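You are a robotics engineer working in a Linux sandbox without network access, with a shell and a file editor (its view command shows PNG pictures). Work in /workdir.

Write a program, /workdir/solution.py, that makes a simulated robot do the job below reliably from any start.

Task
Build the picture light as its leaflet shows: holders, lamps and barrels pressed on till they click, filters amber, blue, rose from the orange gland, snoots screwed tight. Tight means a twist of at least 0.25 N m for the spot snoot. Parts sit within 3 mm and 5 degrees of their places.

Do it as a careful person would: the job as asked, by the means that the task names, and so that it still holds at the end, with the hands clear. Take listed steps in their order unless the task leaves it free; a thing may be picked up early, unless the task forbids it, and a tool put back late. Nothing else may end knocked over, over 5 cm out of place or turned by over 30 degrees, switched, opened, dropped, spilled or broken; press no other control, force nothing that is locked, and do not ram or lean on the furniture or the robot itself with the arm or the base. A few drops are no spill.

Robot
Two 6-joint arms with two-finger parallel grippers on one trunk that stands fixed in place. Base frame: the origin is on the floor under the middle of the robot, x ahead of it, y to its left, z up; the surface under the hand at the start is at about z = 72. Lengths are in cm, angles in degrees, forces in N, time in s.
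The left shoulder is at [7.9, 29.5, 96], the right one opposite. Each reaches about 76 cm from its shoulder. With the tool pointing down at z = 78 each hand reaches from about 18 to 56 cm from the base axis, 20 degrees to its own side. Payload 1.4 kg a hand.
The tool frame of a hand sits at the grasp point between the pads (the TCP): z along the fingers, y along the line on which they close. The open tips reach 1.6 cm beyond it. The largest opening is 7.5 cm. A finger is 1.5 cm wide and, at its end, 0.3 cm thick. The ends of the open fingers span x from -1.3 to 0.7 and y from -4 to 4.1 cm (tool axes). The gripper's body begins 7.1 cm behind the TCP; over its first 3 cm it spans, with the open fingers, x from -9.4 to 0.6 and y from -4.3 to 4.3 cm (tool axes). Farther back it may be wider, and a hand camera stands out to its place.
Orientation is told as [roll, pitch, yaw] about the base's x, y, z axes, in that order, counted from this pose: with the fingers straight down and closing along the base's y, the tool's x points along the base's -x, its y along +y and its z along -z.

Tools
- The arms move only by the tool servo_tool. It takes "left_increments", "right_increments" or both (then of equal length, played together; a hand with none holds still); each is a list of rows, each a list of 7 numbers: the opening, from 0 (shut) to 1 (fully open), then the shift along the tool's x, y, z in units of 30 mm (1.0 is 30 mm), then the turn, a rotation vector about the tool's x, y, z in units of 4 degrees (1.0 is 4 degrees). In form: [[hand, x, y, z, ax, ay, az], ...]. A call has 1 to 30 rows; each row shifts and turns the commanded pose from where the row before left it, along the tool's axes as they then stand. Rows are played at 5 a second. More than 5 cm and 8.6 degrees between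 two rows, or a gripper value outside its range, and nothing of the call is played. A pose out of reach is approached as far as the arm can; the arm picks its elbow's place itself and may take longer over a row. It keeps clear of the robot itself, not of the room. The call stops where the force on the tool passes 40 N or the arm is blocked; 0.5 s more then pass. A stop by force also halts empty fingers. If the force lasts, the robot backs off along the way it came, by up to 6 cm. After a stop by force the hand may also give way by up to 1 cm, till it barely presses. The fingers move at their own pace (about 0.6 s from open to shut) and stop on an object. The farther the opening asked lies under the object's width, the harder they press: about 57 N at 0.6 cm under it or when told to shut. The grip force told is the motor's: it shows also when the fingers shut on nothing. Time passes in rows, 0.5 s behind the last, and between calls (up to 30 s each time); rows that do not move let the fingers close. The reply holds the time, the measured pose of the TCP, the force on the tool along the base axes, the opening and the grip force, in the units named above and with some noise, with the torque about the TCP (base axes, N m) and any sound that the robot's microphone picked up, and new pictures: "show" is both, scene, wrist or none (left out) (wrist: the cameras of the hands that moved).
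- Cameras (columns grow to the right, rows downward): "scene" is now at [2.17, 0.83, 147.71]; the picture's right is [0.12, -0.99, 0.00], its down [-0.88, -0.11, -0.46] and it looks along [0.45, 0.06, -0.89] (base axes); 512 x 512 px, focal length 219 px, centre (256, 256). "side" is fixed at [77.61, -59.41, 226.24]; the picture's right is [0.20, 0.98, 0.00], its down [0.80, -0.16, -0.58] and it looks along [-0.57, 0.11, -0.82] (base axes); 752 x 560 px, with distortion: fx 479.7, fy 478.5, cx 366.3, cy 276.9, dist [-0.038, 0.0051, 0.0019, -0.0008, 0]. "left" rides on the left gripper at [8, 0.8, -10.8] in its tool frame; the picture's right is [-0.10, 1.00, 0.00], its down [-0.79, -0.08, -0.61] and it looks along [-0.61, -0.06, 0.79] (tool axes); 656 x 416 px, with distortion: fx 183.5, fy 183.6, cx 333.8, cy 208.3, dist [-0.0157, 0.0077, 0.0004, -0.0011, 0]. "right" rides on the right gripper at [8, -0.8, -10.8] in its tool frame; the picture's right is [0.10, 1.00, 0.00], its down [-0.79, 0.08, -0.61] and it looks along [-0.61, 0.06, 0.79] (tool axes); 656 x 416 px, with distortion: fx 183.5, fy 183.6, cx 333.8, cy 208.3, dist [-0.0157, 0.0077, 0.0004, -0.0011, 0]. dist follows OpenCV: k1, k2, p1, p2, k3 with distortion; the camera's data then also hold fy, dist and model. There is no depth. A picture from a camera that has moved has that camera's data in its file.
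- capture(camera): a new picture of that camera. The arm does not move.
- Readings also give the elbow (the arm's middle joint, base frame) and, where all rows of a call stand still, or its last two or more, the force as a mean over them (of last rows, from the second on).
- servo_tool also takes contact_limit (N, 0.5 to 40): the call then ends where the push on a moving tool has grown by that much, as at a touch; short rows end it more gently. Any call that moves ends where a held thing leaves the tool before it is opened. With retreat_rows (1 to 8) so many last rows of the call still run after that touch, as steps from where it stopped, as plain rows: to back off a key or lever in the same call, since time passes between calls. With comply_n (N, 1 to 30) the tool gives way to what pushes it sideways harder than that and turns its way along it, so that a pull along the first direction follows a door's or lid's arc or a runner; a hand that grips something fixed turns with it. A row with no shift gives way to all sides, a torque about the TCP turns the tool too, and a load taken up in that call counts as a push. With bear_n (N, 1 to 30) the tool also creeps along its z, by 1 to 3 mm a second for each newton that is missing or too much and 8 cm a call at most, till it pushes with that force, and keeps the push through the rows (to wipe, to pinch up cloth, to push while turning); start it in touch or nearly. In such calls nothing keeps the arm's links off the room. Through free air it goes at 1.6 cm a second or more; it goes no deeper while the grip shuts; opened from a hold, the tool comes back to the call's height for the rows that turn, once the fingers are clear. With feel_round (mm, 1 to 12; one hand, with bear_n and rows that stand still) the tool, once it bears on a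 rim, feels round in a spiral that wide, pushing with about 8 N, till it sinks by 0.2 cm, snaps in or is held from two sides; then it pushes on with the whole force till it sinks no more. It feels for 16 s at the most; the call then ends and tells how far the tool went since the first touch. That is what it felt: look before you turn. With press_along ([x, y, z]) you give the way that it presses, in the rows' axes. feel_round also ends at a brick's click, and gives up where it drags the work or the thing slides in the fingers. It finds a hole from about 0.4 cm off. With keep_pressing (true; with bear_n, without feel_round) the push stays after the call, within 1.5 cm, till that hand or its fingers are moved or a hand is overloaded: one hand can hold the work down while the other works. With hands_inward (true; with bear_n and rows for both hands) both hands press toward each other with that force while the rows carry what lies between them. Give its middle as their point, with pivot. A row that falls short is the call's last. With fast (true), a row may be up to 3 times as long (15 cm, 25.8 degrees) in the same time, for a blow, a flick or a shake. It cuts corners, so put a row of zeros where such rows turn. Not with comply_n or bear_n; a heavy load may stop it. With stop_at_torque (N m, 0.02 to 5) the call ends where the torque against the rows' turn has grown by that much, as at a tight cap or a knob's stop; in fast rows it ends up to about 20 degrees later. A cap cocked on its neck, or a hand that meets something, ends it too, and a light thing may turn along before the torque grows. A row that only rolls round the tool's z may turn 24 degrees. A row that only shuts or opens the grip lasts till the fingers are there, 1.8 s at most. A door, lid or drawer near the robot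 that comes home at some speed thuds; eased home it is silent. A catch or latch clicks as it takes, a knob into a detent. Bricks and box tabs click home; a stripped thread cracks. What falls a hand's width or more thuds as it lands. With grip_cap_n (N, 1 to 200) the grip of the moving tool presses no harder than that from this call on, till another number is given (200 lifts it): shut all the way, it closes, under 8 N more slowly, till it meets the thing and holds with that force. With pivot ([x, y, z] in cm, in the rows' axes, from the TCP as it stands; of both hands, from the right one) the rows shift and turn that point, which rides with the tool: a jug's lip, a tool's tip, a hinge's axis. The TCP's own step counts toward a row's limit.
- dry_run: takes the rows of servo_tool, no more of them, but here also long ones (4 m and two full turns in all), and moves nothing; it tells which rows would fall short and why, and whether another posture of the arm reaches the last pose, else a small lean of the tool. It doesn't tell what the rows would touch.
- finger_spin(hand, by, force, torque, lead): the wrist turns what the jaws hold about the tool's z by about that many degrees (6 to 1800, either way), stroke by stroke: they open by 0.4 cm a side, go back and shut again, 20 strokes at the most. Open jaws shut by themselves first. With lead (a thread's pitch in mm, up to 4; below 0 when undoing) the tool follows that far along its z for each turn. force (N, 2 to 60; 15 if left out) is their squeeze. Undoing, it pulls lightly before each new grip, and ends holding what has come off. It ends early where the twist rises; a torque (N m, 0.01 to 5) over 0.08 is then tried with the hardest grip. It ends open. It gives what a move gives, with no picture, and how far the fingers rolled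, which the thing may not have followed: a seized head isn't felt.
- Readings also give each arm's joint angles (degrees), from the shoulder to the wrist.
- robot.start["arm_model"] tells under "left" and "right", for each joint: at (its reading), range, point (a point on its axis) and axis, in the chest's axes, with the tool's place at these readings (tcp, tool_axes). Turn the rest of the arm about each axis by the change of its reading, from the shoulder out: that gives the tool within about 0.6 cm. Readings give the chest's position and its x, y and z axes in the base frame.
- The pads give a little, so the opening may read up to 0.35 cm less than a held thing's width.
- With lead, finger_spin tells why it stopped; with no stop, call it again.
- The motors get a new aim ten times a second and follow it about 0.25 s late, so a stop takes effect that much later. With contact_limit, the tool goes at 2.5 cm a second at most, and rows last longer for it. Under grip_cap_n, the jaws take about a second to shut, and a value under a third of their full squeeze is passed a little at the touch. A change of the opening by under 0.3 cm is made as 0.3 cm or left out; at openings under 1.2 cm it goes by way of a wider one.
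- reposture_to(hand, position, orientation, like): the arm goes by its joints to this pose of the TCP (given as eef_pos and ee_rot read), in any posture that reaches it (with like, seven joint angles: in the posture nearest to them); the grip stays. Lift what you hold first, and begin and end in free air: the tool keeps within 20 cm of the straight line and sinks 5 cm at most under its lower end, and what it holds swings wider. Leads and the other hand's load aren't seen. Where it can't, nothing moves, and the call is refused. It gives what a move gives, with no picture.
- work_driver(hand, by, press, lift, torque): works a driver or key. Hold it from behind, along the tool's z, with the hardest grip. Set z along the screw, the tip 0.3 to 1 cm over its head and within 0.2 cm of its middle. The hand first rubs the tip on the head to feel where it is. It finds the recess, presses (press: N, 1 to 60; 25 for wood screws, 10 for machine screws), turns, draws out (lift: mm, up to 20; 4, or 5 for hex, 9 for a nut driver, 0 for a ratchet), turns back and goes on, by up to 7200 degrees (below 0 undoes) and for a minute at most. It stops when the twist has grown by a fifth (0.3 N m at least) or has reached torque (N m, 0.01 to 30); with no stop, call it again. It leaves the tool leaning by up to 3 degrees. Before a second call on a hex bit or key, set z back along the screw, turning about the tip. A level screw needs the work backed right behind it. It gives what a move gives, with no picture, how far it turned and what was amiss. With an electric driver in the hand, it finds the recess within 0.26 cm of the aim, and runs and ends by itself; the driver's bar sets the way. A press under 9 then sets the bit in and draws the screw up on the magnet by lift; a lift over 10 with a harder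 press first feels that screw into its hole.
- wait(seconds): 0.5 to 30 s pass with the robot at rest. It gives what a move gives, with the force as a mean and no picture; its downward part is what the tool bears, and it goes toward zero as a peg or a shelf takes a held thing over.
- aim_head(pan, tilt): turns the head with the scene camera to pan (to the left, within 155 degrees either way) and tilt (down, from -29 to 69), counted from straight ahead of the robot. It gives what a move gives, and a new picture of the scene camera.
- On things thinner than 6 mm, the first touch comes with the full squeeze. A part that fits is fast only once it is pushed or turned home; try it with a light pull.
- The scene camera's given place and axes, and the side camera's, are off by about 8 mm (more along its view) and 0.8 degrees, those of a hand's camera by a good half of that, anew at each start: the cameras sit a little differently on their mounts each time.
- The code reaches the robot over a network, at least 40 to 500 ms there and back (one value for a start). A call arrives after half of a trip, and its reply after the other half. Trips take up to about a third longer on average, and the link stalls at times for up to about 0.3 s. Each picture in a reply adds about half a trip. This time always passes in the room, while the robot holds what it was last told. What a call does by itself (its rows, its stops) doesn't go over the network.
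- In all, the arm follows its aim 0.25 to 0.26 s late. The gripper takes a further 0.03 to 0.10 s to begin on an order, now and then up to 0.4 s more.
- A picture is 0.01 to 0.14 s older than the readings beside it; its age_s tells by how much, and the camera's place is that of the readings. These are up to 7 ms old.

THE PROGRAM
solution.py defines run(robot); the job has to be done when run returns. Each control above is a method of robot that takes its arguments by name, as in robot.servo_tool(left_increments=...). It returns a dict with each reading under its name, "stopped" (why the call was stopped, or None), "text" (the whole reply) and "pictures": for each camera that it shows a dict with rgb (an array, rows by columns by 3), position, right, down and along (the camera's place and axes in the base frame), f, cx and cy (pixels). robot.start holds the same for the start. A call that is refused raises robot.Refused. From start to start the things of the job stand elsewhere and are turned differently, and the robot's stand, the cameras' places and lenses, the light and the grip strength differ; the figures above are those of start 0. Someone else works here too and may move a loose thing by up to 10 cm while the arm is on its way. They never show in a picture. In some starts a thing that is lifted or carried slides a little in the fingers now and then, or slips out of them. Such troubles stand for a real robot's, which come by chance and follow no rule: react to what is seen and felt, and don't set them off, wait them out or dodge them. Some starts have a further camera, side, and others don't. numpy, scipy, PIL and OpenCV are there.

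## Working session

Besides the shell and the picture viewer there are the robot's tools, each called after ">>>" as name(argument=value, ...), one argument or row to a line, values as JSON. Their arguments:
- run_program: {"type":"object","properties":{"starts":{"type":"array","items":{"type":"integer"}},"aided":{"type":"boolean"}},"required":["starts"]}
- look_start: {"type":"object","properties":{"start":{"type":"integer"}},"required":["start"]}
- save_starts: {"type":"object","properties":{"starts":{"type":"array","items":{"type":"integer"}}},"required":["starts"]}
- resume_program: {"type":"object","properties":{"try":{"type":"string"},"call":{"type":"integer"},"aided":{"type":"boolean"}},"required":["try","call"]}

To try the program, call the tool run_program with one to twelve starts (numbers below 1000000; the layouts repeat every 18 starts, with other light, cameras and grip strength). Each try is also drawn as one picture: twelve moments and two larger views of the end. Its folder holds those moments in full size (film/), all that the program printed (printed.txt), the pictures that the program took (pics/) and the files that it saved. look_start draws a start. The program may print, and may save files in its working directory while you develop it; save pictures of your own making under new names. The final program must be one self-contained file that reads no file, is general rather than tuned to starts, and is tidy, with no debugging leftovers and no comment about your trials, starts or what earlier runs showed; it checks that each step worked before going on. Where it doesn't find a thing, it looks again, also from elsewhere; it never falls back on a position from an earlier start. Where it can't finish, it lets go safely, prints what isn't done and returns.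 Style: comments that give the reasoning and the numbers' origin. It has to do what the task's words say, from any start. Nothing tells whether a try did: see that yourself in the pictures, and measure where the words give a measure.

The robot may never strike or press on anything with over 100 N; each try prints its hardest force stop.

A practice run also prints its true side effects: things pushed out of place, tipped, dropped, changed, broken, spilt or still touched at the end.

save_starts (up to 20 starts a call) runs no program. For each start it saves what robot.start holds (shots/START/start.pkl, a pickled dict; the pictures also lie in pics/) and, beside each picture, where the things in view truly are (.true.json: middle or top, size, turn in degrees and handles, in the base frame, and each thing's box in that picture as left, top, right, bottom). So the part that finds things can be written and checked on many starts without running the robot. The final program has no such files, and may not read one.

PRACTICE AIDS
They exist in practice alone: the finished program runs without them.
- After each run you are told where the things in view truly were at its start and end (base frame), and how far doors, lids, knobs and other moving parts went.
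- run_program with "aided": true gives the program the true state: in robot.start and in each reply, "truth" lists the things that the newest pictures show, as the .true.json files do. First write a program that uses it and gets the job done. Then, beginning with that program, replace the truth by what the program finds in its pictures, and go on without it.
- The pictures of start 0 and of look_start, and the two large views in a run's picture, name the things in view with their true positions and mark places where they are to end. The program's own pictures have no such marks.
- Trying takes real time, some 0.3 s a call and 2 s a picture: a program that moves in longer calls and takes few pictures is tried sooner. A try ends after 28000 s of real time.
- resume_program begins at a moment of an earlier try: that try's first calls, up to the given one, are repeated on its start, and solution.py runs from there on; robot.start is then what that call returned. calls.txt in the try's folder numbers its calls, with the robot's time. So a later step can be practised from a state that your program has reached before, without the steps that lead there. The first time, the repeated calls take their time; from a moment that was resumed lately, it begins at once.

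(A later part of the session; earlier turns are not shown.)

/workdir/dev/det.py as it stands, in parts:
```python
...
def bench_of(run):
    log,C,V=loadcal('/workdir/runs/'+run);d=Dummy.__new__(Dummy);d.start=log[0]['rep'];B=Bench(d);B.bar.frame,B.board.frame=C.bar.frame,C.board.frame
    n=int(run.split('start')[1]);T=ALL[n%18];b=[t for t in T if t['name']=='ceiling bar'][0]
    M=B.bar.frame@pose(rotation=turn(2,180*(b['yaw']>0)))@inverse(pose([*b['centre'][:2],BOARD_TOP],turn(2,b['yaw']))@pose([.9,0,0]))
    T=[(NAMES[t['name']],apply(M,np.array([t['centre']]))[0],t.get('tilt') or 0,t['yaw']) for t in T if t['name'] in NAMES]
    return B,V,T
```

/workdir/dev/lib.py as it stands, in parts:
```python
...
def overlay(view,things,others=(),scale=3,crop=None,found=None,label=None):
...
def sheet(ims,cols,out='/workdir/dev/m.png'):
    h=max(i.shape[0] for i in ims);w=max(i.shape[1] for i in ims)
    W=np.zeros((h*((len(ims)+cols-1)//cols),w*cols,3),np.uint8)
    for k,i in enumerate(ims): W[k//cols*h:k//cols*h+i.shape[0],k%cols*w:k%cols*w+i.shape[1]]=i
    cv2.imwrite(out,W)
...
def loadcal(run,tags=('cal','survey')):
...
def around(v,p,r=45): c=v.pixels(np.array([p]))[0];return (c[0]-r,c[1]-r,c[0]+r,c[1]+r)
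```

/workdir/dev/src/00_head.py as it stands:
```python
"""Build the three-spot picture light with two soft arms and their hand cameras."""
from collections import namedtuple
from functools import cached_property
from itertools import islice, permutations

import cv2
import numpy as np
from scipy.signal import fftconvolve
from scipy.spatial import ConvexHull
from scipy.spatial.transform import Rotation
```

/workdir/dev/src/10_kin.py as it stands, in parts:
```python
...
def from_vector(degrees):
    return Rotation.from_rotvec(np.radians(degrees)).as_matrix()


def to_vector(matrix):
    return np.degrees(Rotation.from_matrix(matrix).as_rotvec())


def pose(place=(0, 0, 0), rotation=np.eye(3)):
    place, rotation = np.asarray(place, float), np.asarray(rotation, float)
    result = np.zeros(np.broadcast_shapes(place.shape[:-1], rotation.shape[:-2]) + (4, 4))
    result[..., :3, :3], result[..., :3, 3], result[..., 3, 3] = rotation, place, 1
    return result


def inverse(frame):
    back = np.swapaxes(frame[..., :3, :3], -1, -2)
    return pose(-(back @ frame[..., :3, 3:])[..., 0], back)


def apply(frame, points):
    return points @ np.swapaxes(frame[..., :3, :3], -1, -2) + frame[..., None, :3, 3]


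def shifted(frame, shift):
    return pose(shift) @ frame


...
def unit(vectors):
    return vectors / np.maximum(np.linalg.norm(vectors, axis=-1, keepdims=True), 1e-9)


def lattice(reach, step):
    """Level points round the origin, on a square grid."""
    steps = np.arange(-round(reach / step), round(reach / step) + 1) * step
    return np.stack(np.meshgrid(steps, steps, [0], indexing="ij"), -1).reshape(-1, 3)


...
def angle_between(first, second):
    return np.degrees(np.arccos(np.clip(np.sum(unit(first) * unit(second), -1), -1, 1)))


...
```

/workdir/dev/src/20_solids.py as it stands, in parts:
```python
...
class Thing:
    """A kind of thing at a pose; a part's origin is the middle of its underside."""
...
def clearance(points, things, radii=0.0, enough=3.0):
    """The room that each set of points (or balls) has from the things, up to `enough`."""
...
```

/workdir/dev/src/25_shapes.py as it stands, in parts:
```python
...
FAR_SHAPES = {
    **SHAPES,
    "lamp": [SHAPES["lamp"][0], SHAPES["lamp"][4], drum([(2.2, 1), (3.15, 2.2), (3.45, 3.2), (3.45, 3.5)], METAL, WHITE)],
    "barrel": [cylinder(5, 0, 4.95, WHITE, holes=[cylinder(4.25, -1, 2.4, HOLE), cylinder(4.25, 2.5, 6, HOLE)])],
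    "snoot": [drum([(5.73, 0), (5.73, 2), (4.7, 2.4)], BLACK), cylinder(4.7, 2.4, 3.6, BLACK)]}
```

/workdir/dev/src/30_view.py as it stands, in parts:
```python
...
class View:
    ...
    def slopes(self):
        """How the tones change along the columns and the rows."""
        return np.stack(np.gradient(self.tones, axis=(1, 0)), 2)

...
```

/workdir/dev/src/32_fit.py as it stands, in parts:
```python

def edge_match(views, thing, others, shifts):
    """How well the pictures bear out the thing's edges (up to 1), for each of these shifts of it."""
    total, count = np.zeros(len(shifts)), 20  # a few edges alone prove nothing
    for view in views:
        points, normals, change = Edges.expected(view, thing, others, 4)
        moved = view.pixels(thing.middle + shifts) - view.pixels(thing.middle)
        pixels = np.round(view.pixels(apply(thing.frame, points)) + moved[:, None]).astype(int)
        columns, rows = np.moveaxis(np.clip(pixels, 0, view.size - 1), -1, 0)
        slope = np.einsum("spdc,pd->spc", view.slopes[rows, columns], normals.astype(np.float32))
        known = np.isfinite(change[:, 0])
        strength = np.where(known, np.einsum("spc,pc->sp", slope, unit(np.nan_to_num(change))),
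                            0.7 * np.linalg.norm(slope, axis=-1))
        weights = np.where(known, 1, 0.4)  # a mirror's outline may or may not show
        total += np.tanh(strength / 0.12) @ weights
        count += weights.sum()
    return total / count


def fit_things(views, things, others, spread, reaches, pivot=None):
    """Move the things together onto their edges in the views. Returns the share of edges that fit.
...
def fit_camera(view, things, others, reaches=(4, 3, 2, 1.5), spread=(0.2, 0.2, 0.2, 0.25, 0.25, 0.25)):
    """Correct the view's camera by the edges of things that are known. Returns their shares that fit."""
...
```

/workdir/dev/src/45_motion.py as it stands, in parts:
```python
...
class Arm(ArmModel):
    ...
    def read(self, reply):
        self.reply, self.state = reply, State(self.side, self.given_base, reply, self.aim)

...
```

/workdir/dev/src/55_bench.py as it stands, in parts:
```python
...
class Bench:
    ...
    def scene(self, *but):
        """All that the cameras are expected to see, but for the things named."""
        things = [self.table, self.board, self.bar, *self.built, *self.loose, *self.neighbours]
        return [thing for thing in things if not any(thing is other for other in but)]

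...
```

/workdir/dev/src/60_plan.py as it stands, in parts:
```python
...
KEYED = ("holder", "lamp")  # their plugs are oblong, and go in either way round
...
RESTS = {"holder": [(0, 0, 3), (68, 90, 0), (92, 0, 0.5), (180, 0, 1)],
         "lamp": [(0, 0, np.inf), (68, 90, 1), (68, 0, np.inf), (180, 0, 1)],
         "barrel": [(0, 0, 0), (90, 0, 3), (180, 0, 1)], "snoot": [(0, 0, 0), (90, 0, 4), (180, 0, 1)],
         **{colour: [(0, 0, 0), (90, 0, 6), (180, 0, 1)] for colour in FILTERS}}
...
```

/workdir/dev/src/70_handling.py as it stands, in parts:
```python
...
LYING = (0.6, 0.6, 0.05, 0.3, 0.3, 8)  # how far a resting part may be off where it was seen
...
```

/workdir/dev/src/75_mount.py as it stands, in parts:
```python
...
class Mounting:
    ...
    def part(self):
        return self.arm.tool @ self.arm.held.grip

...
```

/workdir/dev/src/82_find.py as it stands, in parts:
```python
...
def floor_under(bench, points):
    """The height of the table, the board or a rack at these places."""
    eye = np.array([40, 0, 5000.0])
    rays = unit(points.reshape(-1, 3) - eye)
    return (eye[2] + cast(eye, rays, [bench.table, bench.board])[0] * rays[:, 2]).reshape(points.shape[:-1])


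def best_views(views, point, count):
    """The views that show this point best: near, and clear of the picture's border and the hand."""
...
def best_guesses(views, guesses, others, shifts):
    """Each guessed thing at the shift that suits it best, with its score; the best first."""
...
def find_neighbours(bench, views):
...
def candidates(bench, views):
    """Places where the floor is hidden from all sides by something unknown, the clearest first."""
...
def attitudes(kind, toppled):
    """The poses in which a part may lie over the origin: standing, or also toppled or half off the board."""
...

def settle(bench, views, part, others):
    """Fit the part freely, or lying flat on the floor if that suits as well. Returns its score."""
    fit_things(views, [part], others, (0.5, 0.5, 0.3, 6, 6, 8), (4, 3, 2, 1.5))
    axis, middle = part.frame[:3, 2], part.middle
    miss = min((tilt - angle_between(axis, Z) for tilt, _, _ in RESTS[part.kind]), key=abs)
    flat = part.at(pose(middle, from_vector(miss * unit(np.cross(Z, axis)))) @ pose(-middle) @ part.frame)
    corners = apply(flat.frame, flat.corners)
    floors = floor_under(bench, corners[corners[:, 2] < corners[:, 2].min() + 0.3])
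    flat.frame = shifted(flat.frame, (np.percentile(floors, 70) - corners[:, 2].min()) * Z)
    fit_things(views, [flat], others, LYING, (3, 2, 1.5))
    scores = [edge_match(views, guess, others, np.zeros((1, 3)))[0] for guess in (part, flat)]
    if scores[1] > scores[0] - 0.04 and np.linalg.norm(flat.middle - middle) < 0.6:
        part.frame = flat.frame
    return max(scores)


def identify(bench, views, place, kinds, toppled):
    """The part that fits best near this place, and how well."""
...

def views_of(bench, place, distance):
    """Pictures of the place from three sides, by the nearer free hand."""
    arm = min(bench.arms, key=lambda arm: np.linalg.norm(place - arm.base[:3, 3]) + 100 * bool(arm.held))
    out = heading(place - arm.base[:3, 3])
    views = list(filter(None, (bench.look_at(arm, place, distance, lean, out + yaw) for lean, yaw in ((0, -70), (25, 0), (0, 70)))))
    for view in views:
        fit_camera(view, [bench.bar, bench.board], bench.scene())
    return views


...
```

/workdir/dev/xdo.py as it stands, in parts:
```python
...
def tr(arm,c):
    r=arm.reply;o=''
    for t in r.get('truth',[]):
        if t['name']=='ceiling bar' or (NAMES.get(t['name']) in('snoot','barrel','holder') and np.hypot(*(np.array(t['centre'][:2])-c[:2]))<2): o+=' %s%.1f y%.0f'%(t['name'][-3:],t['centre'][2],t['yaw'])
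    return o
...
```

```bash
cd /workdir/dev; cat xpick.py xbase.py xdo.py det.py lib.py
```

```text
import pickle,sys,os,time
np.set_printoptions(precision=2,suppress=True,linewidth=200)
ROBOT=[None]
class Pk(pickle.Pickler):
    def persistent_id(s,o):
        if o is not None and o is ROBOT[0]: return 'robot'
        if type(o) is list:
            for k,v in SHAPES.items():
                if o is v: return 'S:'+k
        if isinstance(o,type) and globals().get(o.__name__) is o and o.__name__!='Rotation': return o.__name__
class Upk(pickle.Unpickler):
    def persistent_load(s,n): return ROBOT[0] if n=='robot' else SHAPES[n[2:]] if n[:2]=='S:' else globals()[n]
def dump(o,f):
    with open(f,'wb') as h: Pk(h).dump(o)
def undump(f): return Upk(open(f,'rb')).load()
LOG=[];BENCH=[None];TAG=[None];CALL0=[0];NOW=[0.]
def note(*a): print('[%d %.0fs]'%(CALL0[0]+len(LOG)-1,NOW[0]),*a,file=OUT[0],flush=True)
OUT=[sys.stdout]
class Spy:
    def __init__(s,r): s.r=r;s.start=r.start;s.Refused=r.Refused;LOG.append(dict(fn='start',kw={},rep=dict(r.start),aim={},tag=None))
    def __getattr__(s,n):
        if n.startswith('__'): raise AttributeError(n)
        def f(**kw):
            rep=getattr(s.r,n)(**kw);B=BENCH[0];NOW[0]=rep.get('time_s',NOW[0])
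            LOG.append(dict(fn=n,kw=kw,rep=dict(rep),aim={a.side:None if a.aim is None else a.aim.copy() for a in B.arms} if B else {},tag=TAG[0]))
            if n=='capture' and B:
                LOG[-1]['state']=dict(base={a.side:a.base.copy() for a in B.arms},errors={a.side:a.errors.copy() for a in B.arms},held={a.side:(a.held.kind,a.held.grip.copy()) for a in B.arms if a.held},
                    things=[(t.kind,t.frame.copy()) for t in B.scene(B.table)],nbuilt=len(B.built))
            for l in rep['text'].split('\n'):
                if n!='dry_run' and l.strip() and not l.startswith(('left','right','chest','head','time_s','picture','taken','stops so far')): note('  |',n,l[:300])
            return rep
        return f
def checkpoint(name,state=None):
    n=CALL0[0]+len(LOG)-1;dump((n,BENCH[0],state),name+'.ck');note('CHECKPOINT',name,'call',n)
_Bench=Bench.__init__
def _init(s,robot): _Bench(s,robot);BENCH[0]=s
Bench.__init__=_init
_run=globals().get('run')
def run(robot):
    OUT[0]=open('out.txt','w');t0=time.time()
    robot=ROBOT[0]=Spy(robot);state=None
    try:
        if 'main' not in globals(): return _run(robot)
        if RESUME:
            CALL0[0],B,state=undump('/workdir/runs/'+RESUME+'.ck');BENCH[0]=B
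            for a in B.arms: a.read(robot.start)
        else: B=Bench(robot)
        main(robot,B,state)
    except Exception:
        import traceback;traceback.print_exc(file=OUT[0])
    finally: note('real',round(time.time()-t0),'cpu',round(time.process_time()));pickle.dump(LOG,open('log.pkl','wb'));OUT[0].flush()
RESUME=None
NAMES={'lamp holder':'holder','spot lamp':'lamp','spot barrel':'barrel','spot snoot':'snoot','rose filter':'rose','blue filter':'blue','amber filter':'amber'}
def truth_parts(B):
    T={}
    for e in LOG:
        for t in e['rep'].get('truth',[]): T[(t['name'],tuple(t['centre']))]=t
    T=list(T.values());b=[t for t in T if t['name']=='ceiling bar'][0];P=[]
    M=B.bar.frame@pose(rotation=turn(2,180*(b['yaw']>0)))@inverse(pose([*b['centre'][:2],BOARD_TOP],turn(2,b['yaw']))@pose([.9,0,0]))
    for t in T:
        if t['name'] in NAMES:
            p=Thing(NAMES[t['name']],pose(rotation=turn(2,t['yaw'])@turn(0,t['tilt'] or 0)));p.frame=M@shifted(p.frame,np.array(t['centre'])-p.middle);P.append(p)
            if not t['tilt']: p.frame[2,3]=BOARD_TOP
    return P
def truth_near(rep,at,r=3.5,kind=None):
    return ' '.join('%s%s y%.0f t%s'%(t['name'][-6:],t['centre'],t['yaw'],t.get('tilt')) for t in rep.get('truth',[]) if 'yaw' in t and ((t['name']=='ceiling bar' and not kind) or np.hypot(*(np.array(t['centre'][:2])-at[:2]))<r) and (not kind or NAMES.get(t['name']) in (kind,KINDS[kind].socket)))
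def fetch1(B,kind,slot):
    G=holds(kind);best=[]
    for p in B.loose:
        if p.kind==kind and p.frame[2,2]>.99:
            pl=Plan(B,p,slot,G);c=pl.picks();best.append((c.min(),len(best),pl,*np.unravel_index(c.argmin(),c.shape)))
    c,_,pl,k,g=min(best);arm=B.arms[k];p=pl.part;note('FETCH',kind,arm.side,p.frame[:3,3],'cost',round(c,1),'lean',lean_of(G[g]))
    arm.opening=pick_opening(kind);B.travel(arm,backward(arm.base,shifted(p.frame@inverse(G[g]),APPROACH*Z)))
    v=look_round(B,arm);f=p.frame.copy();q=fit_things([v],[p],B.scene(),LYING[:5]+(LYING[5] if kind in KEYED else .01,),(8,6,4,3,2,1.5));note('seen',round(q,2),p.frame[:3,3]-f[:3,3],to_vector(p.frame[:3,:3]@f[:3,:3].T))
    take(B,arm,p,G[g])
    if kind=='lamp': see_plug(B,arm)
    c,t=seat_costs(B,arm,kind,slot,p.grip[None]);note('seat cost',c,t)
    return Mounting(B,arm,slot,t[0])
def done(B,M):
    p=M.arm.held;p.frame=M.seat;B.stations[M.slot][p.kind]=p;let_go(M.arm);r=M.arm.robot.capture(camera=M.arm.side);note('TRUTH',truth_near(r,p.frame[:3,3]))
def tr(arm,c):
    r=arm.reply;o=''
    for t in r.get('truth',[]):
        if t['name']=='ceiling bar' or (NAMES.get(t['name']) in('snoot','barrel','holder') and np.hypot(*(np.array(t['centre'][:2])-c[:2]))<2): o+=' %s%.1f y%.0f'%(t['name'][-3:],t['centre'][2],t['yaw'])
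    return o
def about(c,deg,tool): return pose(c)@pose(rotation=turn(2,deg))@pose(-c)@tool
def twist(arm,c):
    s=arm.state;return s.torque[2]+np.cross(arm.tool[:3,3]-c,s.force)[2]/100
def truth_all(B):
    T={}
    for e in LOG:
        for t in e['rep'].get('truth',[]): T[(t['name'],tuple(np.round(np.array(t['centre'])/1.5)))]=t
    T=list(T.values());b=[t for t in T if t['name']=='ceiling bar'][-1]
    M=B.bar.frame@pose(rotation=turn(2,180*(b['yaw']>0)))@inverse(pose([*b['centre'][:2],BOARD_TOP],turn(2,b['yaw']))@pose([.9,0,0]))
    return [(NAMES[t['name']],apply(M,np.array([t['centre']]))[0],t.get('tilt') or 0,t['yaw']) for t in T if t['name'] in NAMES]
def compare(B):
    T=truth_all(B);o=[]
    for p in B.loose:
        k,c,t,y=min(T,key=lambda t:np.linalg.norm(t[1]-p.middle));e=np.linalg.norm(c-p.middle);dt=angle_between(p.frame[:3,2],Z)-t
        if k!=p.kind or e>.4 or abs(dt)>2 or t>5: o.append('%s%s t%d e%.1f dt%.0f'%('' if k==p.kind else 'WRONG ',p.kind,t,e,dt))
    note('RESULT',' | '.join(o),'MISSING',B.missing)
exec(open('/workdir/dev/off.py').read())
def bench_of(run):
    log,C,V=loadcal('/workdir/runs/'+run);d=Dummy.__new__(Dummy);d.start=log[0]['rep'];B=Bench(d);B.bar.frame,B.board.frame=C.bar.frame,C.board.frame
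    n=int(run.split('start')[1]);T=ALL[n%18];b=[t for t in T if t['name']=='ceiling bar'][0]
    M=B.bar.frame@pose(rotation=turn(2,180*(b['yaw']>0)))@inverse(pose([*b['centre'][:2],BOARD_TOP],turn(2,b['yaw']))@pose([.9,0,0]))
    T=[(NAMES[t['name']],apply(M,np.array([t['centre']]))[0],t.get('tilt') or 0,t['yaw']) for t in T if t['name'] in NAMES]
    return B,V,T
import glob,os,sys,pickle
_d='/workdir/dev/src'
for _f in sorted(glob.glob(_d+'/*.py')): exec(compile(open(_f).read(),_f,'exec'))
exec(open('/workdir/dev/xpick.py').read())
note=lambda *a:None
def overlay(view,things,others=(),scale=3,crop=None,found=None,label=None):
    im=cv2.resize(view.rgb[...,::-1],None,fx=scale,fy=scale,interpolation=cv2.INTER_CUBIC)
    def dot(p,c):
        for x,y in (p+.5)*scale-.5: cv2.circle(im,(int(round(x*4)),int(round(y*4))),3,c,-1,cv2.LINE_8,2)
    for t in things:
        oth=[o for o in list(things)+list(others) if o is not t]
        if t.kind=='hand':
            for s in t.solids:
                for a,b in s.edge_ends: dot(np.clip(view.pixels(apply(t.frame,np.linspace(a,b,25))),-9,999),(255,255,0))
            continue
        p,n,c=Edges.expected(view,t,oth,3.0)
        dot(view.pixels(apply(t.frame,p)),(0,255,0))
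    for e in found or []: dot(e.targets,(0,0,255))
    if crop is not None:
        x0,y0,x1,y1=[int(c) for c in crop];P=300*scale
        im=cv2.copyMakeBorder(im,P,P,P,P,0)[P+y0*scale:P+y1*scale,P+x0*scale:P+x1*scale].copy()
    cv2.putText(im,str(getattr(view,'i','')) if label is None else label,(3,12),0,.45,(0,255,255))
    return im
def sheet(ims,cols,out='/workdir/dev/m.png'):
    h=max(i.shape[0] for i in ims);w=max(i.shape[1] for i in ims)
    W=np.zeros((h*((len(ims)+cols-1)//cols),w*cols,3),np.uint8)
    for k,i in enumerate(ims): W[k//cols*h:k//cols*h+i.shape[0],k%cols*w:k%cols*w+i.shape[1]]=i
    cv2.imwrite(out,W)
def load(run,tags=None):
    log=pickle.load(open(run+'/log.pkl','rb'))
    arms={s:ArmModel(s,log[0]['rep']) for s in('left','right')};V=[];last=None
    for i,e in enumerate(log):
        if 'left_eef_pos' in e['rep']: last=e
        if (tags is None or e.get('tag') in tags):
            for side,c in e['rep'].get('pictures',{}).items():
                if side in arms:
                    v=View(arms[side],c,State(side,arms[side].given_base,last['rep'],last['aim'].get(side)));v.i=i;v.last=last;v.entry=e;V.append(v)
    return log,arms,V
def loadcal(run,tags=('cal','survey')):
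    log,arms,V=load(run,tags);C=Calibration([arms['left'],arms['right']]);f=run+'/cal2.pkl'
    if not os.path.exists(f):
        x=pickle.load(open(run+'/cal.pkl','rb'))
        if len(x)==30:
            W=load(run,('cal','survey'))[2]
            for v in W: v.arm=arms[v.arm.side]
            C.begin([v for v in W if v.entry['tag']=='cal']);[v.place() for v in W];print(C.refine(W,(7,5,4,3,2,2,1.5),[C.bar,C.board]));x=C.numbers
        pickle.dump(x,open(f,'wb'))
    C.numbers=pickle.load(open(f,'rb'));C.cameras([],C.numbers);C.bar.frame,C.board.frame=flat_pose(C.numbers[36:39]),flat_pose(C.numbers[39:])
    for v in V:v.place()
    return log,C,V
def captures(run,start=None):
    """views of an experiment, each with .things and .held as the program had them before the picture"""
    run='/workdir/runs/'+run;log=pickle.load(open(run+'/log.pkl','rb'));st=pickle.load(open('/workdir/runs/'+start+'/log.pkl','rb'))[0]['rep'] if start else log[0]['rep'];V=[];last=None
    for i,e in enumerate(log):
        if 'left_eef_pos' in e['rep']: last=e
        if 'state' in e:
            side=e['kw']['camera'];S=e['state'];a=ArmModel(side,st);a.adopt(S['errors'][side]);a.base=S['base'][side]
            v=View(a,e['rep']['pictures'][side],State(side,a.given_base,last['rep'],last['aim'].get(side)));v.i=i;v.entry=e;v.things=[Thing(k,f) for k,f in S['things']];v.held=a.held=None
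            if side in S['held']: k,g=S['held'][side];v.held=a.held=Thing(k,v.tool@g);v.held.grip=g
            v.built=v.things[2:2+S['nbuilt']];V.append(v)
    return V
def around(v,p,r=45): c=v.pixels(np.array([p]))[0];return (c[0]-r,c[1]-r,c[0]+r,c[1]+r)
```

```bash
cd /workdir; cat dev/off.py | head -30; cat dev/main_survey.py | head -20; tail -n 12 solution.py | cut -c1-220; for s in 39 42; do grep -E "lying|RESULT" runs/033_start$s/out.txt | cut -c1-200; done; grep standing runs/033_start39/out.txt | cut -c1-100 | tail -9
```

```text
"""offline bench from truth"""
exec(open('/workdir/dev/lib.py').read())
ALL=pickle.load(open('/workdir/dev/alltruth.pkl','rb'))
NAMES={'lamp holder':'holder','spot lamp':'lamp','spot barrel':'barrel','spot snoot':'snoot','rose filter':'rose','blue filter':'blue','amber filter':'amber'}
BOARDS=pickle.load(open('/workdir/dev/boards.pkl','rb')) if os.path.exists('/workdir/dev/boards.pkl') else {}
class Dummy:
    def __init__(s,n): s.start=pickle.load(open(f'/workdir/shots/{n}/start.pkl','rb'))
def offline(n,seed=0):
    rng=np.random.default_rng(seed);B=Bench(Dummy(n));T=ALL[n%18]
    b=[t for t in T if t['name']=='ceiling bar'][0]
    B.bar.frame=pose([*b['centre'][:2],BOARD_TOP],turn(2,b['yaw']))@pose([.9,0,0])
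    if b['yaw']>0: B.bar.frame=B.bar.frame@pose(rotation=turn(2,180))
    B.board.frame=B.bar.frame@pose([0,-2.06,0])
    B.around=surroundings(B.board)
    for t in T:
        if t['name'] in NAMES:
            k=NAMES[t['name']];tilt=t.get('tilt') or 0
            R=turn(2,t['yaw']) if tilt<5 else turn(2,rng.uniform(0,360))@turn(1,tilt)@turn(2,90 if 60<tilt<75 else 0)
            p=Thing(k,pose(rotation=R));p.frame=shifted(p.frame,np.array(t['centre'])-p.middle);B.loose.append(p)
    return B
def reach(a,place,yaw,lean=0):
    for l in range(lean,70,2):
        T=leaning(a,np.array(place,float),l,yaw);q=backward(a.base,T)
        if joint_room(q)>4 and q[2]>50: return q
def main(robot,L,R):
    bar=[t for t in robot.start['truth'] if t['name']=='ceiling bar'][0];bx,by=bar['centre'][:2];print(bar)
    for a in (L,R): a.forget_aim()
    print(robot.dry_run(left_increments=[[1,1,0,0,0,0,0]])['text'])
    park=lambda a:backward(a.base,leaning(a,np.array([24,48*a.outward,96]),0,0))
    R.follow([park(R)])
    for a in (L,R):
        TAG[0]='cal'
        for (x,y,z,lean,yaw) in [(28,34,90,0,10),(40,28,93,15,-55),(33,16,90,-5,-80),(30,8,93,5,-15),(43,4,90,30,25)]:
            a.follow([backward(a.base,leaning(a,np.array([x,y*a.outward,z]),lean,yaw*a.outward))],look=True)
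        TAG[0]='survey'
        for (dx,y,yaw,lean) in [(-8,2,0,0),(8,4,0,0),(8,20,0,0),(-8,18,0,0),(-8,34,0,0),(8,35,0,0),(6,48,10,0),(-8,48,10,0)]:
            q=reach(a,[bx+dx,by+y*a.outward-4,89],yaw*a.outward,lean)
            if q is None: print('no reach',dx,y);continue
            a.follow([q],look=True)
        TAG[0]=None
    T=list(T.values());b=[t for t in T if t['name']=='ceiling bar'][-1]
    M=B.bar.frame@pose(rotation=turn(2,180*(b['yaw']>0)))@inverse(pose([*b['centre'][:2],BOARD_TOP],turn(2,b['yaw']))@pose([.9,0,0]))
    return [(NAMES[t['name']],apply(M,np.array([t['centre']]))[0],t.get('tilt') or 0,t['yaw']) for t in T if t['name'] in NAMES]
def compare(B):
    T=truth_all(B);o=[]
    for p in B.loose:
        k,c,t,y=min(T,key=lambda t:np.linalg.norm(t[1]-p.middle));e=np.linalg.norm(c-p.middle);dt=angle_between(p.frame[:3,2],Z)-t
        if k!=p.kind or e>.4 or abs(dt)>2 or t>5: o.append('%s%s t%d e%.1f dt%.0f'%('' if k==p.kind else 'WRONG ',p.kind,t,e,dt))
    note('RESULT',' | '.join(o),'MISSING',B.missing)
def main(robot,B,S):
    TAG[0]='cal';V=calibrate(B);TAG[0]='survey';survey(B,V);TAG[0]='close';pickle.dump(B.calibration.numbers,open('cal.pkl','wb'))
    order=find_gland(B,V);find_neighbours(B,V);find_parts(B,V);compare(B);checkpoint('found',order)
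[91 136s] lying? [ 42.36 -26.71  73.2 ] 0.87 holder 0.89 ('holder', np.float64(67.0))
[102 160s] lying? [50.04 41.75 72.  ] 0.87 snoot 0.79 ('snoot', np.float64(21.0))
[113 183s] lying? [ 61.24 -44.4   72.  ] 0.84 holder 0.76 ('holder', np.float64(92.0))
[124 206s] lying? [50.7  21.61 73.2 ] 0.63 lamp 0.61 ('lamp', np.float64(68.0))
[135 221s] lying? [ 69.91 -41.52  72.  ] 0.41 lamp 0.41 ('lamp', np.float64(68.0))
[144 231s] lying? [ 69.94 -41.52  72.  ] 0.41 lamp 0.42 ('lamp', np.float64(68.0))
[144 231s] RESULT holder t68 e0.2 dt-1 | snoot t19 e0.1 dt2 | holder t92 e0.2 dt0 | lamp t68 e0.1 dt0 MISSING ['lamp']
[89 128s] lying? [42.21 38.53 72.  ] 0.85 snoot 0.85 ('snoot', np.float64(25.0))
[100 149s] lying? [ 64.01 -45.4   72.  ] 0.75 holder 0.69 ('holder', np.float64(80.0))
[109 169s] lying? [ 47.64 -46.03  72.  ] 0.72 holder 0.56 ('lamp', np.float64(66.0))
[120 190s] lying? [46.15 17.35 73.2 ] 0.67 lamp 0.72 ('lamp', np.float64(2.0))
[120 190s] RESULT lamp t0 e0.5 dt0 | snoot t24 e0.1 dt1 | holder t83 e0.2 dt-3 | WRONG lamp t68 e1.2 dt-2 | lamp t0 e0.2 dt2 MISSING ['holder']
[80 91s] standing? [38.79 -2.02 73.2 ] 0.73 ('amber', np.float64(0.0))
[80 91s] standing? [55.49 33.88 73.2 ] 0 None
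[80 91s] standing? [62.01 36.35 73.2 ] 0 None
[80 91s] standing? [ 65.59 -35.67  72.  ] 0 None
[80 91s] standing? [38.03 40.49 72.  ] 0 None
[80 91s] standing? [ 72.05 -42.71  72.  ] 0 None
[80 91s] standing? [34.51 36.51 73.2 ] 0 None
[80 91s] standing? [ 67.58 -38.69  72.  ] 0 None
[80 91s] standing? [48.9  17.92 73.2 ] 0 None
```

```bash
cd /workdir; cat > dev/t32.py <<'E'
exec(open('/workdir/dev/det.py').read())
ims=[]
for run,at in (('033_start39',(62.8,14.5)),('033_start43',(63.2,29.1))):
    B,V,T=bench_of(run);k,c,t,y=min(T,key=lambda t:np.hypot(*(t[1][:2]-at)));print(k,c,t,(inverse(B.board.frame)@pose(c))[:3,3])
    P=candidates(B,V);d=[np.hypot(*(p-c)[:2]) for p in P];print(len(P),np.argmin(d),min(d))
    place=np.r_[c[:2],floor_under(B,c)];s,p=identify(B,V,place,['lamp'],False);print(s,p and (p.middle-c,angle_between(p.frame[:3,2],Z)))
    th=Thing('lamp',pose(c-[0,0,1.75]),FAR_SHAPES['lamp'])
    for v in best_views(V,c,5): ims.append(overlay(v,[th],B.scene(),3,around(v,c,30),label='%.0f'%np.linalg.norm(v.eye-c)))
sheet(ims,5)
E
OMP_NUM_THREADS=1 python3 dev/t32.py
```

```text
lamp [62.54 15.02 75.  ] 0 [-14.68  14.65   1.8 ]
83 60 1.686609685240629
0.5746122348287338 (array([ 0.1 , -0.07,  0.01]), np.float64(0.0614712988020769))
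lamp [62.29 31.31 75.  ] 0 [-24.09  14.29   1.8 ]
82 55 0.8883573048632314
0.60374488979229 (array([-0.15, -0.  ,  0.14]), np.float64(1.603394079925042))
```

View /workdir/dev/m.png

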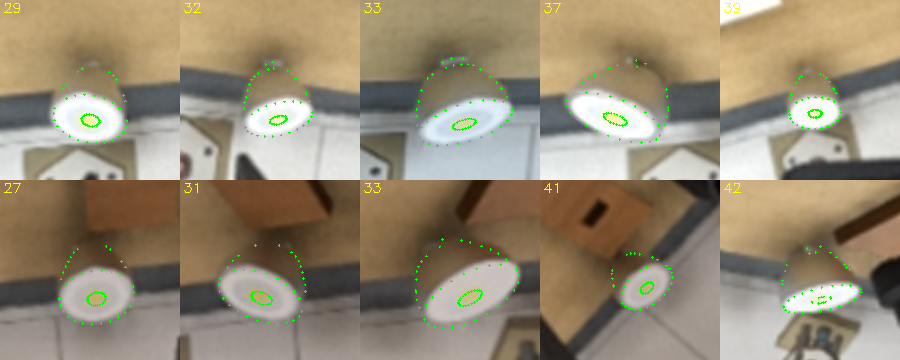

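```bash
cd /workdir; cat > dev/t32.py <<'E'
exec(open('/workdir/dev/det.py').read())
run='033_start42';B,V,T=bench_of(run);W=loadcal('/workdir/runs/'+run,('close',))[2];find_neighbours(B,V)
k,c,t,y=min(T,key=lambda t:np.hypot(*(t[1][:2]-(49,-44))));print(k,c,t)
place=np.r_[c[:2],floor_under(B,c)];s,p=identify(B,V,place,['holder'],True);print(s,p.middle-c,angle_between(p.frame[:3,2],Z))
ims=[];oth=[Thing('desk',B.board.frame),*B.scene()]
N=best_views(W,c,3)
for v in N+best_views(V,c,2): ims.append(overlay(v,[p],B.scene(),3,around(v,c,40),label='%.0f %.2f'%(np.linalg.norm(v.eye-c),edge_match([v],p,oth,np.zeros((1,3)))[0])))
for v in N:
    c0=v.camera.copy();q=fit_camera(v,[B.bar,B.board],B.scene());print(q,v.camera[:3,3]-c0[:3,3],to_vector(v.camera[:3,:3]@c0[:3,:3].T))
    ims.append(overlay(v,[p],B.scene(),3,around(v,c,40),label='%.2f'%edge_match([v],p,oth,np.zeros((1,3)))[0]))
sheet(ims,5)
E
OMP_NUM_THREADS=1 python3 dev/t32.py
```

```text
holder [ 47.64 -46.03  73.9 ] 68
0.6930287351107292 [ 0.01  0.03 -0.08] 67.8464281467552
[0.   0.62] [ 0.03  0.19 -0.14] [0.08 0.07 0.09]
[0.09 0.73] [-0.05  0.05 -0.25] [ 0.14 -0.25  0.17]
[0.   0.64] [-0.14  0.06  0.09] [-0.23  0.05  0.04]
```

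View /workdir/dev/m.png

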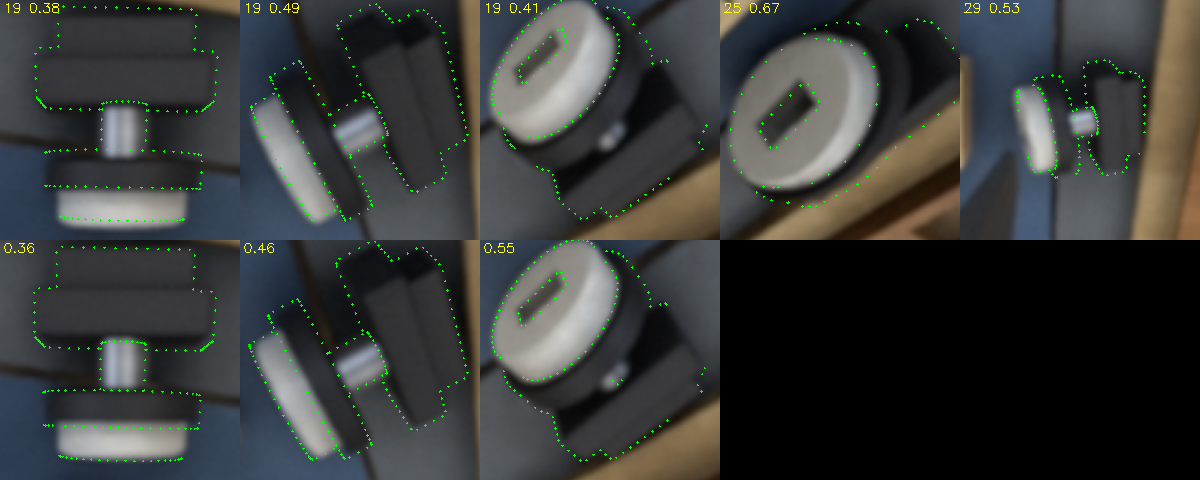

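```bash
cd /workdir; python3 - <<'E'
import re
p='dev/src/32_fit.py';s=open(p).read()
s=s.replace('''def edge_match(views, thing, others, shifts):
    """How well the pictures bear out the thing's edges (up to 1), for each of these shifts of it."""
''','''def edge_match(views, thing, others, shifts, apart=False):
    """How well the pictures bear out the thing's edges (up to 1), for each of these shifts of it.

    With `apart`, each picture counts at the shift that suits it best.
    """
''').replace('''        total += np.tanh(strength / 0.12) @ weights
''','''        matches = np.tanh(strength / 0.12) @ weights
        total += matches.max() if apart else matches
''')
open(p,'w').write(s)
p='dev/src/00_head.py';s=open(p).read()
s=s.replace('from scipy.signal','from scipy.optimize import linprog\nfrom scipy.signal');open(p,'w').write(s)
p='dev/src/82_find.py';s=open(p).read()
a=s.index('def settle(');b=s.index('def views_of(')
s=s[:a]+'''def laid_flat(bench, part):
    """The part's pose in the nearest of its ways to rest on a level floor."""
    axis, middle = part.frame[:3, 2], part.middle
    miss = min((tilt - angle_between(axis, Z) for tilt, _, _ in RESTS[part.kind]), key=abs)
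    frame = pose(middle, from_vector(miss * unit(np.cross(Z, axis)))) @ pose(-middle) @ part.frame
    corners = apply(frame, part.corners)
    floors = floor_under(bench, corners[corners[:, 2] < corners[:, 2].min() + 0.3])
    return shifted(frame, (np.percentile(floors, 70) - corners[:, 2].min()) * Z)


def tipped(bench, part, frame):
    """The part's pose when it stands with one side on a step of the floor and the other below it."""
    for _ in range(3):
        middle, corners = part.at(frame).middle, apply(frame, part.corners)
        floors, levers = floor_under(bench, corners), corners[:, :2] - middle[:2]
        # The lowest place for its weight, put a little to the low side, with no corner under the floor.
        downhill = -unit((floors - floors.mean()) @ levers)
        rise, *slopes = linprog([1, *(0.8 * downhill)], -np.c_[np.ones(len(levers)), levers], corners[:, 2] - floors,
                                bounds=[(None, None), (-0.3, 0.3), (-0.3, 0.3)]).x
        frame = pose(middle + rise * Z, from_vector(np.degrees([slopes[1], -slopes[0], 0]))) @ pose(-middle) @ frame
    return frame


def settle(bench, views, part, others):
    """Fit the part to the views, by preference in a pose that the floor explains. Returns its score."""
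    fit_things(views, [part], others, (0.5, 0.5, 0.3, 6, 6, 8), (4, 3, 2, 1.5))
    guesses = [part.at(laid_flat(bench, part))]
    standing = abs(guesses[0].frame[2, 2]) > 0.9
    if standing and part.kind not in KEYED:
        frame = tipped(bench, part, guesses[0].frame)
        guesses += [part.at(frame)] * int(abs(frame[2, 2]) < 0.99)
    for guess in guesses:
        fit_things(views, [guess], others, LYING[:2] + (0.1,) + LYING[3:], (4, 3, 2, 1.5))
    # A picture may be off by 2 mm. An outline tells little of a standing part's tilt.
    guesses = [part, *(guess for guess in guesses if np.linalg.norm(guess.middle - part.middle) < 1)]
    scores = np.array([edge_match(views, guess, others, lattice(0.2, 0.1), apart=True)[0] for guess in guesses])
    scores[1:] += 0.12 if standing else 0.04
    part.frame = guesses[scores.argmax()].frame
    return scores.max() - (0.12 if standing else 0.04) * (scores.argmax() > 0)


def identify(bench, views, place, toppled, hints=()):
    """The missing part that fits best near this place, and how well."""
    views, others = best_views(views, place + 2 * Z, 6), [Thing("desk", bench.board.frame), *bench.scene()]
    shifts = lattice(2.7 if toppled else 2, 0.225)
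    floors = np.unique(floor_under(bench, place + shifts).round(1))
    shifts = np.concatenate([shifts + (floor - place[2]) * Z for floor in floors])
    guesses = [Thing(kind, shifted(attitude, place), FAR_SHAPES[kind])
               for kind in set(bench.missing) for attitude in attitudes(kind, toppled)]
    best = best_guesses(views[:3], guesses, others, shifts)[:5 if toppled else 2]
    parts = [*hints, *(part for score, part in best if score > 0.3)]
    fits = [(settle(bench, views, part, others), part) for part in parts if len(views) > 1]
    return max((fit for fit in fits if clearance(fit[1].middle[None], bench.scene(bench.board)) > 0.8),
               key=lambda fit: fit[0], default=(0, None))


'''+s[b:]
open(p,'w').write(s)
E
cat > dev/t33.py <<'E'
exec(open('/workdir/dev/det.py').read())
import time
for run in sys.argv[1:]:
    t0=time.time();B,V,T=bench_of(run);find_neighbours(B,V);o=[];tr=[];fa=[]
    def judge(p):
        k,c,t,y=min(T,key=lambda t:np.linalg.norm(t[1]-p.middle));e=np.linalg.norm(c-p.middle);return k==p.kind and e<1,k,e,t,angle_between(p.frame[:3,2],Z)
    for i,place in enumerate(candidates(B,V)):
        if not B.missing: break
        s,p=identify(B,V,place,False)
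        if not p: continue
        ok,k,e,t,tt=judge(p)
        if ok and t<5 and tt<2:
            tr.append(round(s,2));B.loose.append(Thing(p.kind,p.frame))
        elif s>.5: fa.append('%s%s%.2f t%.0f/%.0f'%('' if ok else '!',p.kind[:3],s,tt,t))
    t1=time.time()
    for place in candidates(B,V)[:len(B.missing)+5] if B.missing else []:
        s,p=identify(B,V,place,True)
        if p and s>.45: ok,k,e,t,tt=judge(p);o.append('%s%s%.2f t%.0f/%.0f'%('' if ok else '!',p.kind[:3],s,tt,t))
    print(int(run[-2:])%18,'true low',np.sort(tr)[:3],'other',fa,'\n   lying',o,B.missing,'%.0f %.0f'%(t1-t0,time.time()-t1),flush=True)
E
export OMP_NUM_THREADS=1; (python3 dev/t33.py 033_start{36,37,38,39,40,41,42,43,44} > /tmp/a.txt 2>&1 &  python3 dev/t33.py 011_start{27,28,29,30,31,32,33,34,35} > /tmp/b.txt 2>&1; wait); cat /tmp/a.txt /tmp/b.txt | tr -d "'"
```

```text
Still running in the background as job /tmp/bash_jobs.1000/bd4359b1a224 (pid 6932).
```

```bash
cd /workdir; ls runs | tail -14 | head -5; tail -n 32 runs/032*/out.txt | cut -c1-170
```

```text
028_start0
029_start0
030_start0
031_start0
032_start0
[316 563s] rest lag [ 0.12  2.97 -0.58  2.58 -0.38 -3.32] F [-3.65  1.86  3.85] tw 0.60  bar74.5 y-89 der77.6 y-90 rel82.1 y173 oot85.6 y-29
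[317 565s] rest lag [ 0.1   3.08 -0.75  2.71 -0.31 -3.21] F [-3.53  1.8   3.84] tw 0.52  bar74.5 y-89 der77.6 y-90 rel82.1 y173 oot85.6 y-29
[318 566s] open lag [ 0.13  1.62 -0.69  1.09 -0.32 -0.46] F [-1.04  0.54  1.16] tw 0.06  bar74.5 y-89 der77.6 y-90 rel82.1 y173 oot85.6 y-28
[320 572s] shut lag [-0.26  1.68 -1.86  1.07  0.8   0.5 ] F [-3.42  5.   -0.39] tw -0.02  bar74.5 y-89 der77.7 y-90 rel82.1 y173 oot85.6 y-28
[321 573s] 28.5 lag [ 0.37  3.11 -0.75  0.6  -0.73 -2.1 ] F [-3.33  2.87  4.12] tw 0.29  bar74.5 y-89 der77.7 y-90 rel82.1 y173 oot85.6 y-29
[322 575s] 27.0 lag [ 0.    2.99 -0.57 -0.36 -0.93 -3.25] F [-3.61  2.98  4.7 ] tw 0.50  bar74.5 y-89 der77.6 y-90 rel82.1 y173 oot85.6 y-29
[323 576s] 25.5 lag [ 0.02  2.95 -0.49 -0.45 -1.07 -3.75] F [-3.29  2.7   5.09] tw 0.65  bar74.5 y-89 der77.6 y-90 rel82.1 y172 oot85.6 y-30
[324 578s] 24.0 lag [ 0.02  2.8  -0.23 -0.63 -1.03 -3.65] F [-3.26  2.44  4.67] tw 0.65  bar74.5 y-89 der77.6 y-90 rel82.1 y171 oot85.6 y-31
[325 579s] 22.5 lag [-0.02  1.76  0.7  -0.54 -1.14 -3.79] F [ 1.36 -3.39  7.48] tw 0.72  bar74.5 y-89 der77.6 y-91 rel82.1 y169 oot85.6 y-33
[326 580s] 21.0 lag [ 0.07  2.75 -0.12 -0.7  -1.15 -3.87] F [-2.06  0.85  5.59] tw 0.66  bar74.5 y-89 der77.6 y-91 rel82.1 y168 oot85.6 y-34
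[327 582s] 19.5 lag [ 0.26  1.73  0.78 -0.61 -1.06 -4.1 ] F [ 1.18 -3.78  7.83] tw 0.71  bar74.5 y-89 der77.6 y-91 rel82.1 y167 oot85.6 y-35
[328 583s] 18.0 lag [ 0.01  2.85 -0.3  -0.53 -1.04 -3.89] F [-1.74  0.92  5.18] tw 0.67  bar74.5 y-89 der77.6 y-91 rel82.1 y165 oot85.6 y-37
[329 585s] 16.5 lag [-0.01  1.67 -0.15 -0.64 -1.07 -3.87] F [-2.02  0.94  3.16] tw 0.61  bar74.5 y-89 der77.6 y-91 rel82.1 y164 oot85.6 y-39
[330 586s] 15.0 lag [-0.01  1.8   0.66 -0.43 -1.15 -3.95] F [ 1.76 -3.13  6.93] tw 0.69  bar74.5 y-89 der77.6 y-91 rel82.1 y163 oot85.6 y-40
[331 588s] 13.5 lag [ 0.    2.79 -0.2  -0.57 -1.18 -4.06] F [-1.78  0.8   5.61] tw 0.63  bar74.5 y-89 der77.6 y-91 rel82.1 y161 oot85.6 y-41
[332 589s] 12.0 lag [ 0.05  1.7  -0.21 -0.5  -1.17 -3.8 ] F [-1.53  0.53  2.71] tw 0.64  bar74.5 y-89 der77.6 y-91 rel82.1 y160 oot85.6 y-43
[333 591s] open lag [-0.02  1.66 -0.18 -0.44 -0.35 -0.24] F [-0.94  0.77  1.5 ] tw 0.07  bar74.5 y-89 der77.6 y-90 rel82.1 y160 oot85.6 y-43
[335 594s] shut lag [-0.25  1.65 -1.96  1.08  0.78  0.38] F [-3.33  4.97 -0.1 ] tw -0.12  bar74.5 y-89 der77.7 y-90 rel82.1 y160 oot85.6 y-43
[336 596s] 24 lag [ 0.38  3.03 -0.74  0.5  -0.94 -3.28] F [-2.35  2.07  3.91] tw 0.49  bar74.5 y-89 der77.7 y-90 rel82.1 y160 oot85.6 y-43
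[337 597s] 18 lag [ 0.18  2.8  -0.4  -0.46 -0.67 -3.05] F [-1.5  -0.75  5.13] tw 0.58  bar74.5 y-89 der77.6 y-90 rel82.1 y154 oot85.6 y-49
[338 599s] 12 lag [-0.32  1.63 -0.25 -0.54 -0.94 -3.49] F [ 1.01 -2.17  4.24] tw 0.60  bar74.5 y-89 der77.6 y-91 rel82.1 y148 oot85.6 y-55
[339 601s] 6 lag [ 0.16  1.74  0.56 -0.28 -1.01 -3.93] F [ 1.28 -3.9   6.54] tw 0.68  bar74.5 y-89 der77.6 y-91 rel82.1 y143 oot85.6 y-60
[340 602s] 0 lag [-0.28  2.73 -0.22 -0.4  -1.16 -3.67] F [-2.4   1.84  5.53] tw 0.61  bar74.5 y-89 der77.6 y-91 rel82.1 y137 oot85.6 y-67
[341 604s] -6 lag [ 0.15  1.76 -0.52 -0.08 -0.9  -3.39] F [-1.54 -0.05  3.06] tw 0.56  bar74.5 y-89 der77.6 y-91 rel82.1 y131 oot85.6 y-73
[342 606s] -12 lag [-0.34  2.91 -0.63  1.66 -1.24 -3.95] F [-3.35  3.71  4.12] tw 0.65  bar74.5 y-89 der77.6 y-91 rel82.1 y125 oot85.6 y-78
[343 607s] -18 lag [-0.02  3.04 -0.85  1.94 -1.28 -3.92] F [-2.98  2.54  4.43] tw 0.63  bar74.5 y-89 der77.6 y-91 rel82.1 y120 oot85.6 y-84
[344 609s] -24 lag [ 0.04  3.09 -0.98  2.11 -1.31 -3.88] F [-3.72  3.2   4.06] tw 0.69  bar74.5 y-89 der77.6 y-91 rel82.1 y114 oot85.6 y-90
[345 610s] -30 lag [ 0.16  2.95 -0.78  2.06 -1.13 -3.86] F [-4.63  3.88  3.59] tw 0.67  bar74.5 y-89 der77.6 y-91 rel82.1 y108 oot85.6 y-96
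[346 612s] -36 lag [-0.37  3.19 -1.18  2.4  -1.14 -3.75] F [-3.86  4.02  3.9 ] tw 0.63  bar74.5 y-89 der77.6 y-91 rel82.1 y102 oot85.6 y-102
[347 614s] -42 lag [-0.05  3.24 -1.31  2.48 -1.06 -3.54] F [-4.29  3.68  3.57] tw 0.62  bar74.5 y-89 der77.6 y-91 rel82.1 y96 oot85.6 y-109
[348 615s] open lag [-0.08  1.51 -1.38  1.03 -0.57 -0.38] F [-2.82  2.35  0.71] tw 0.05  bar74.5 y-89 der77.6 y-90 rel82.1 y96 oot85.6 y-108
[348 615s] real 166 cpu 1
```

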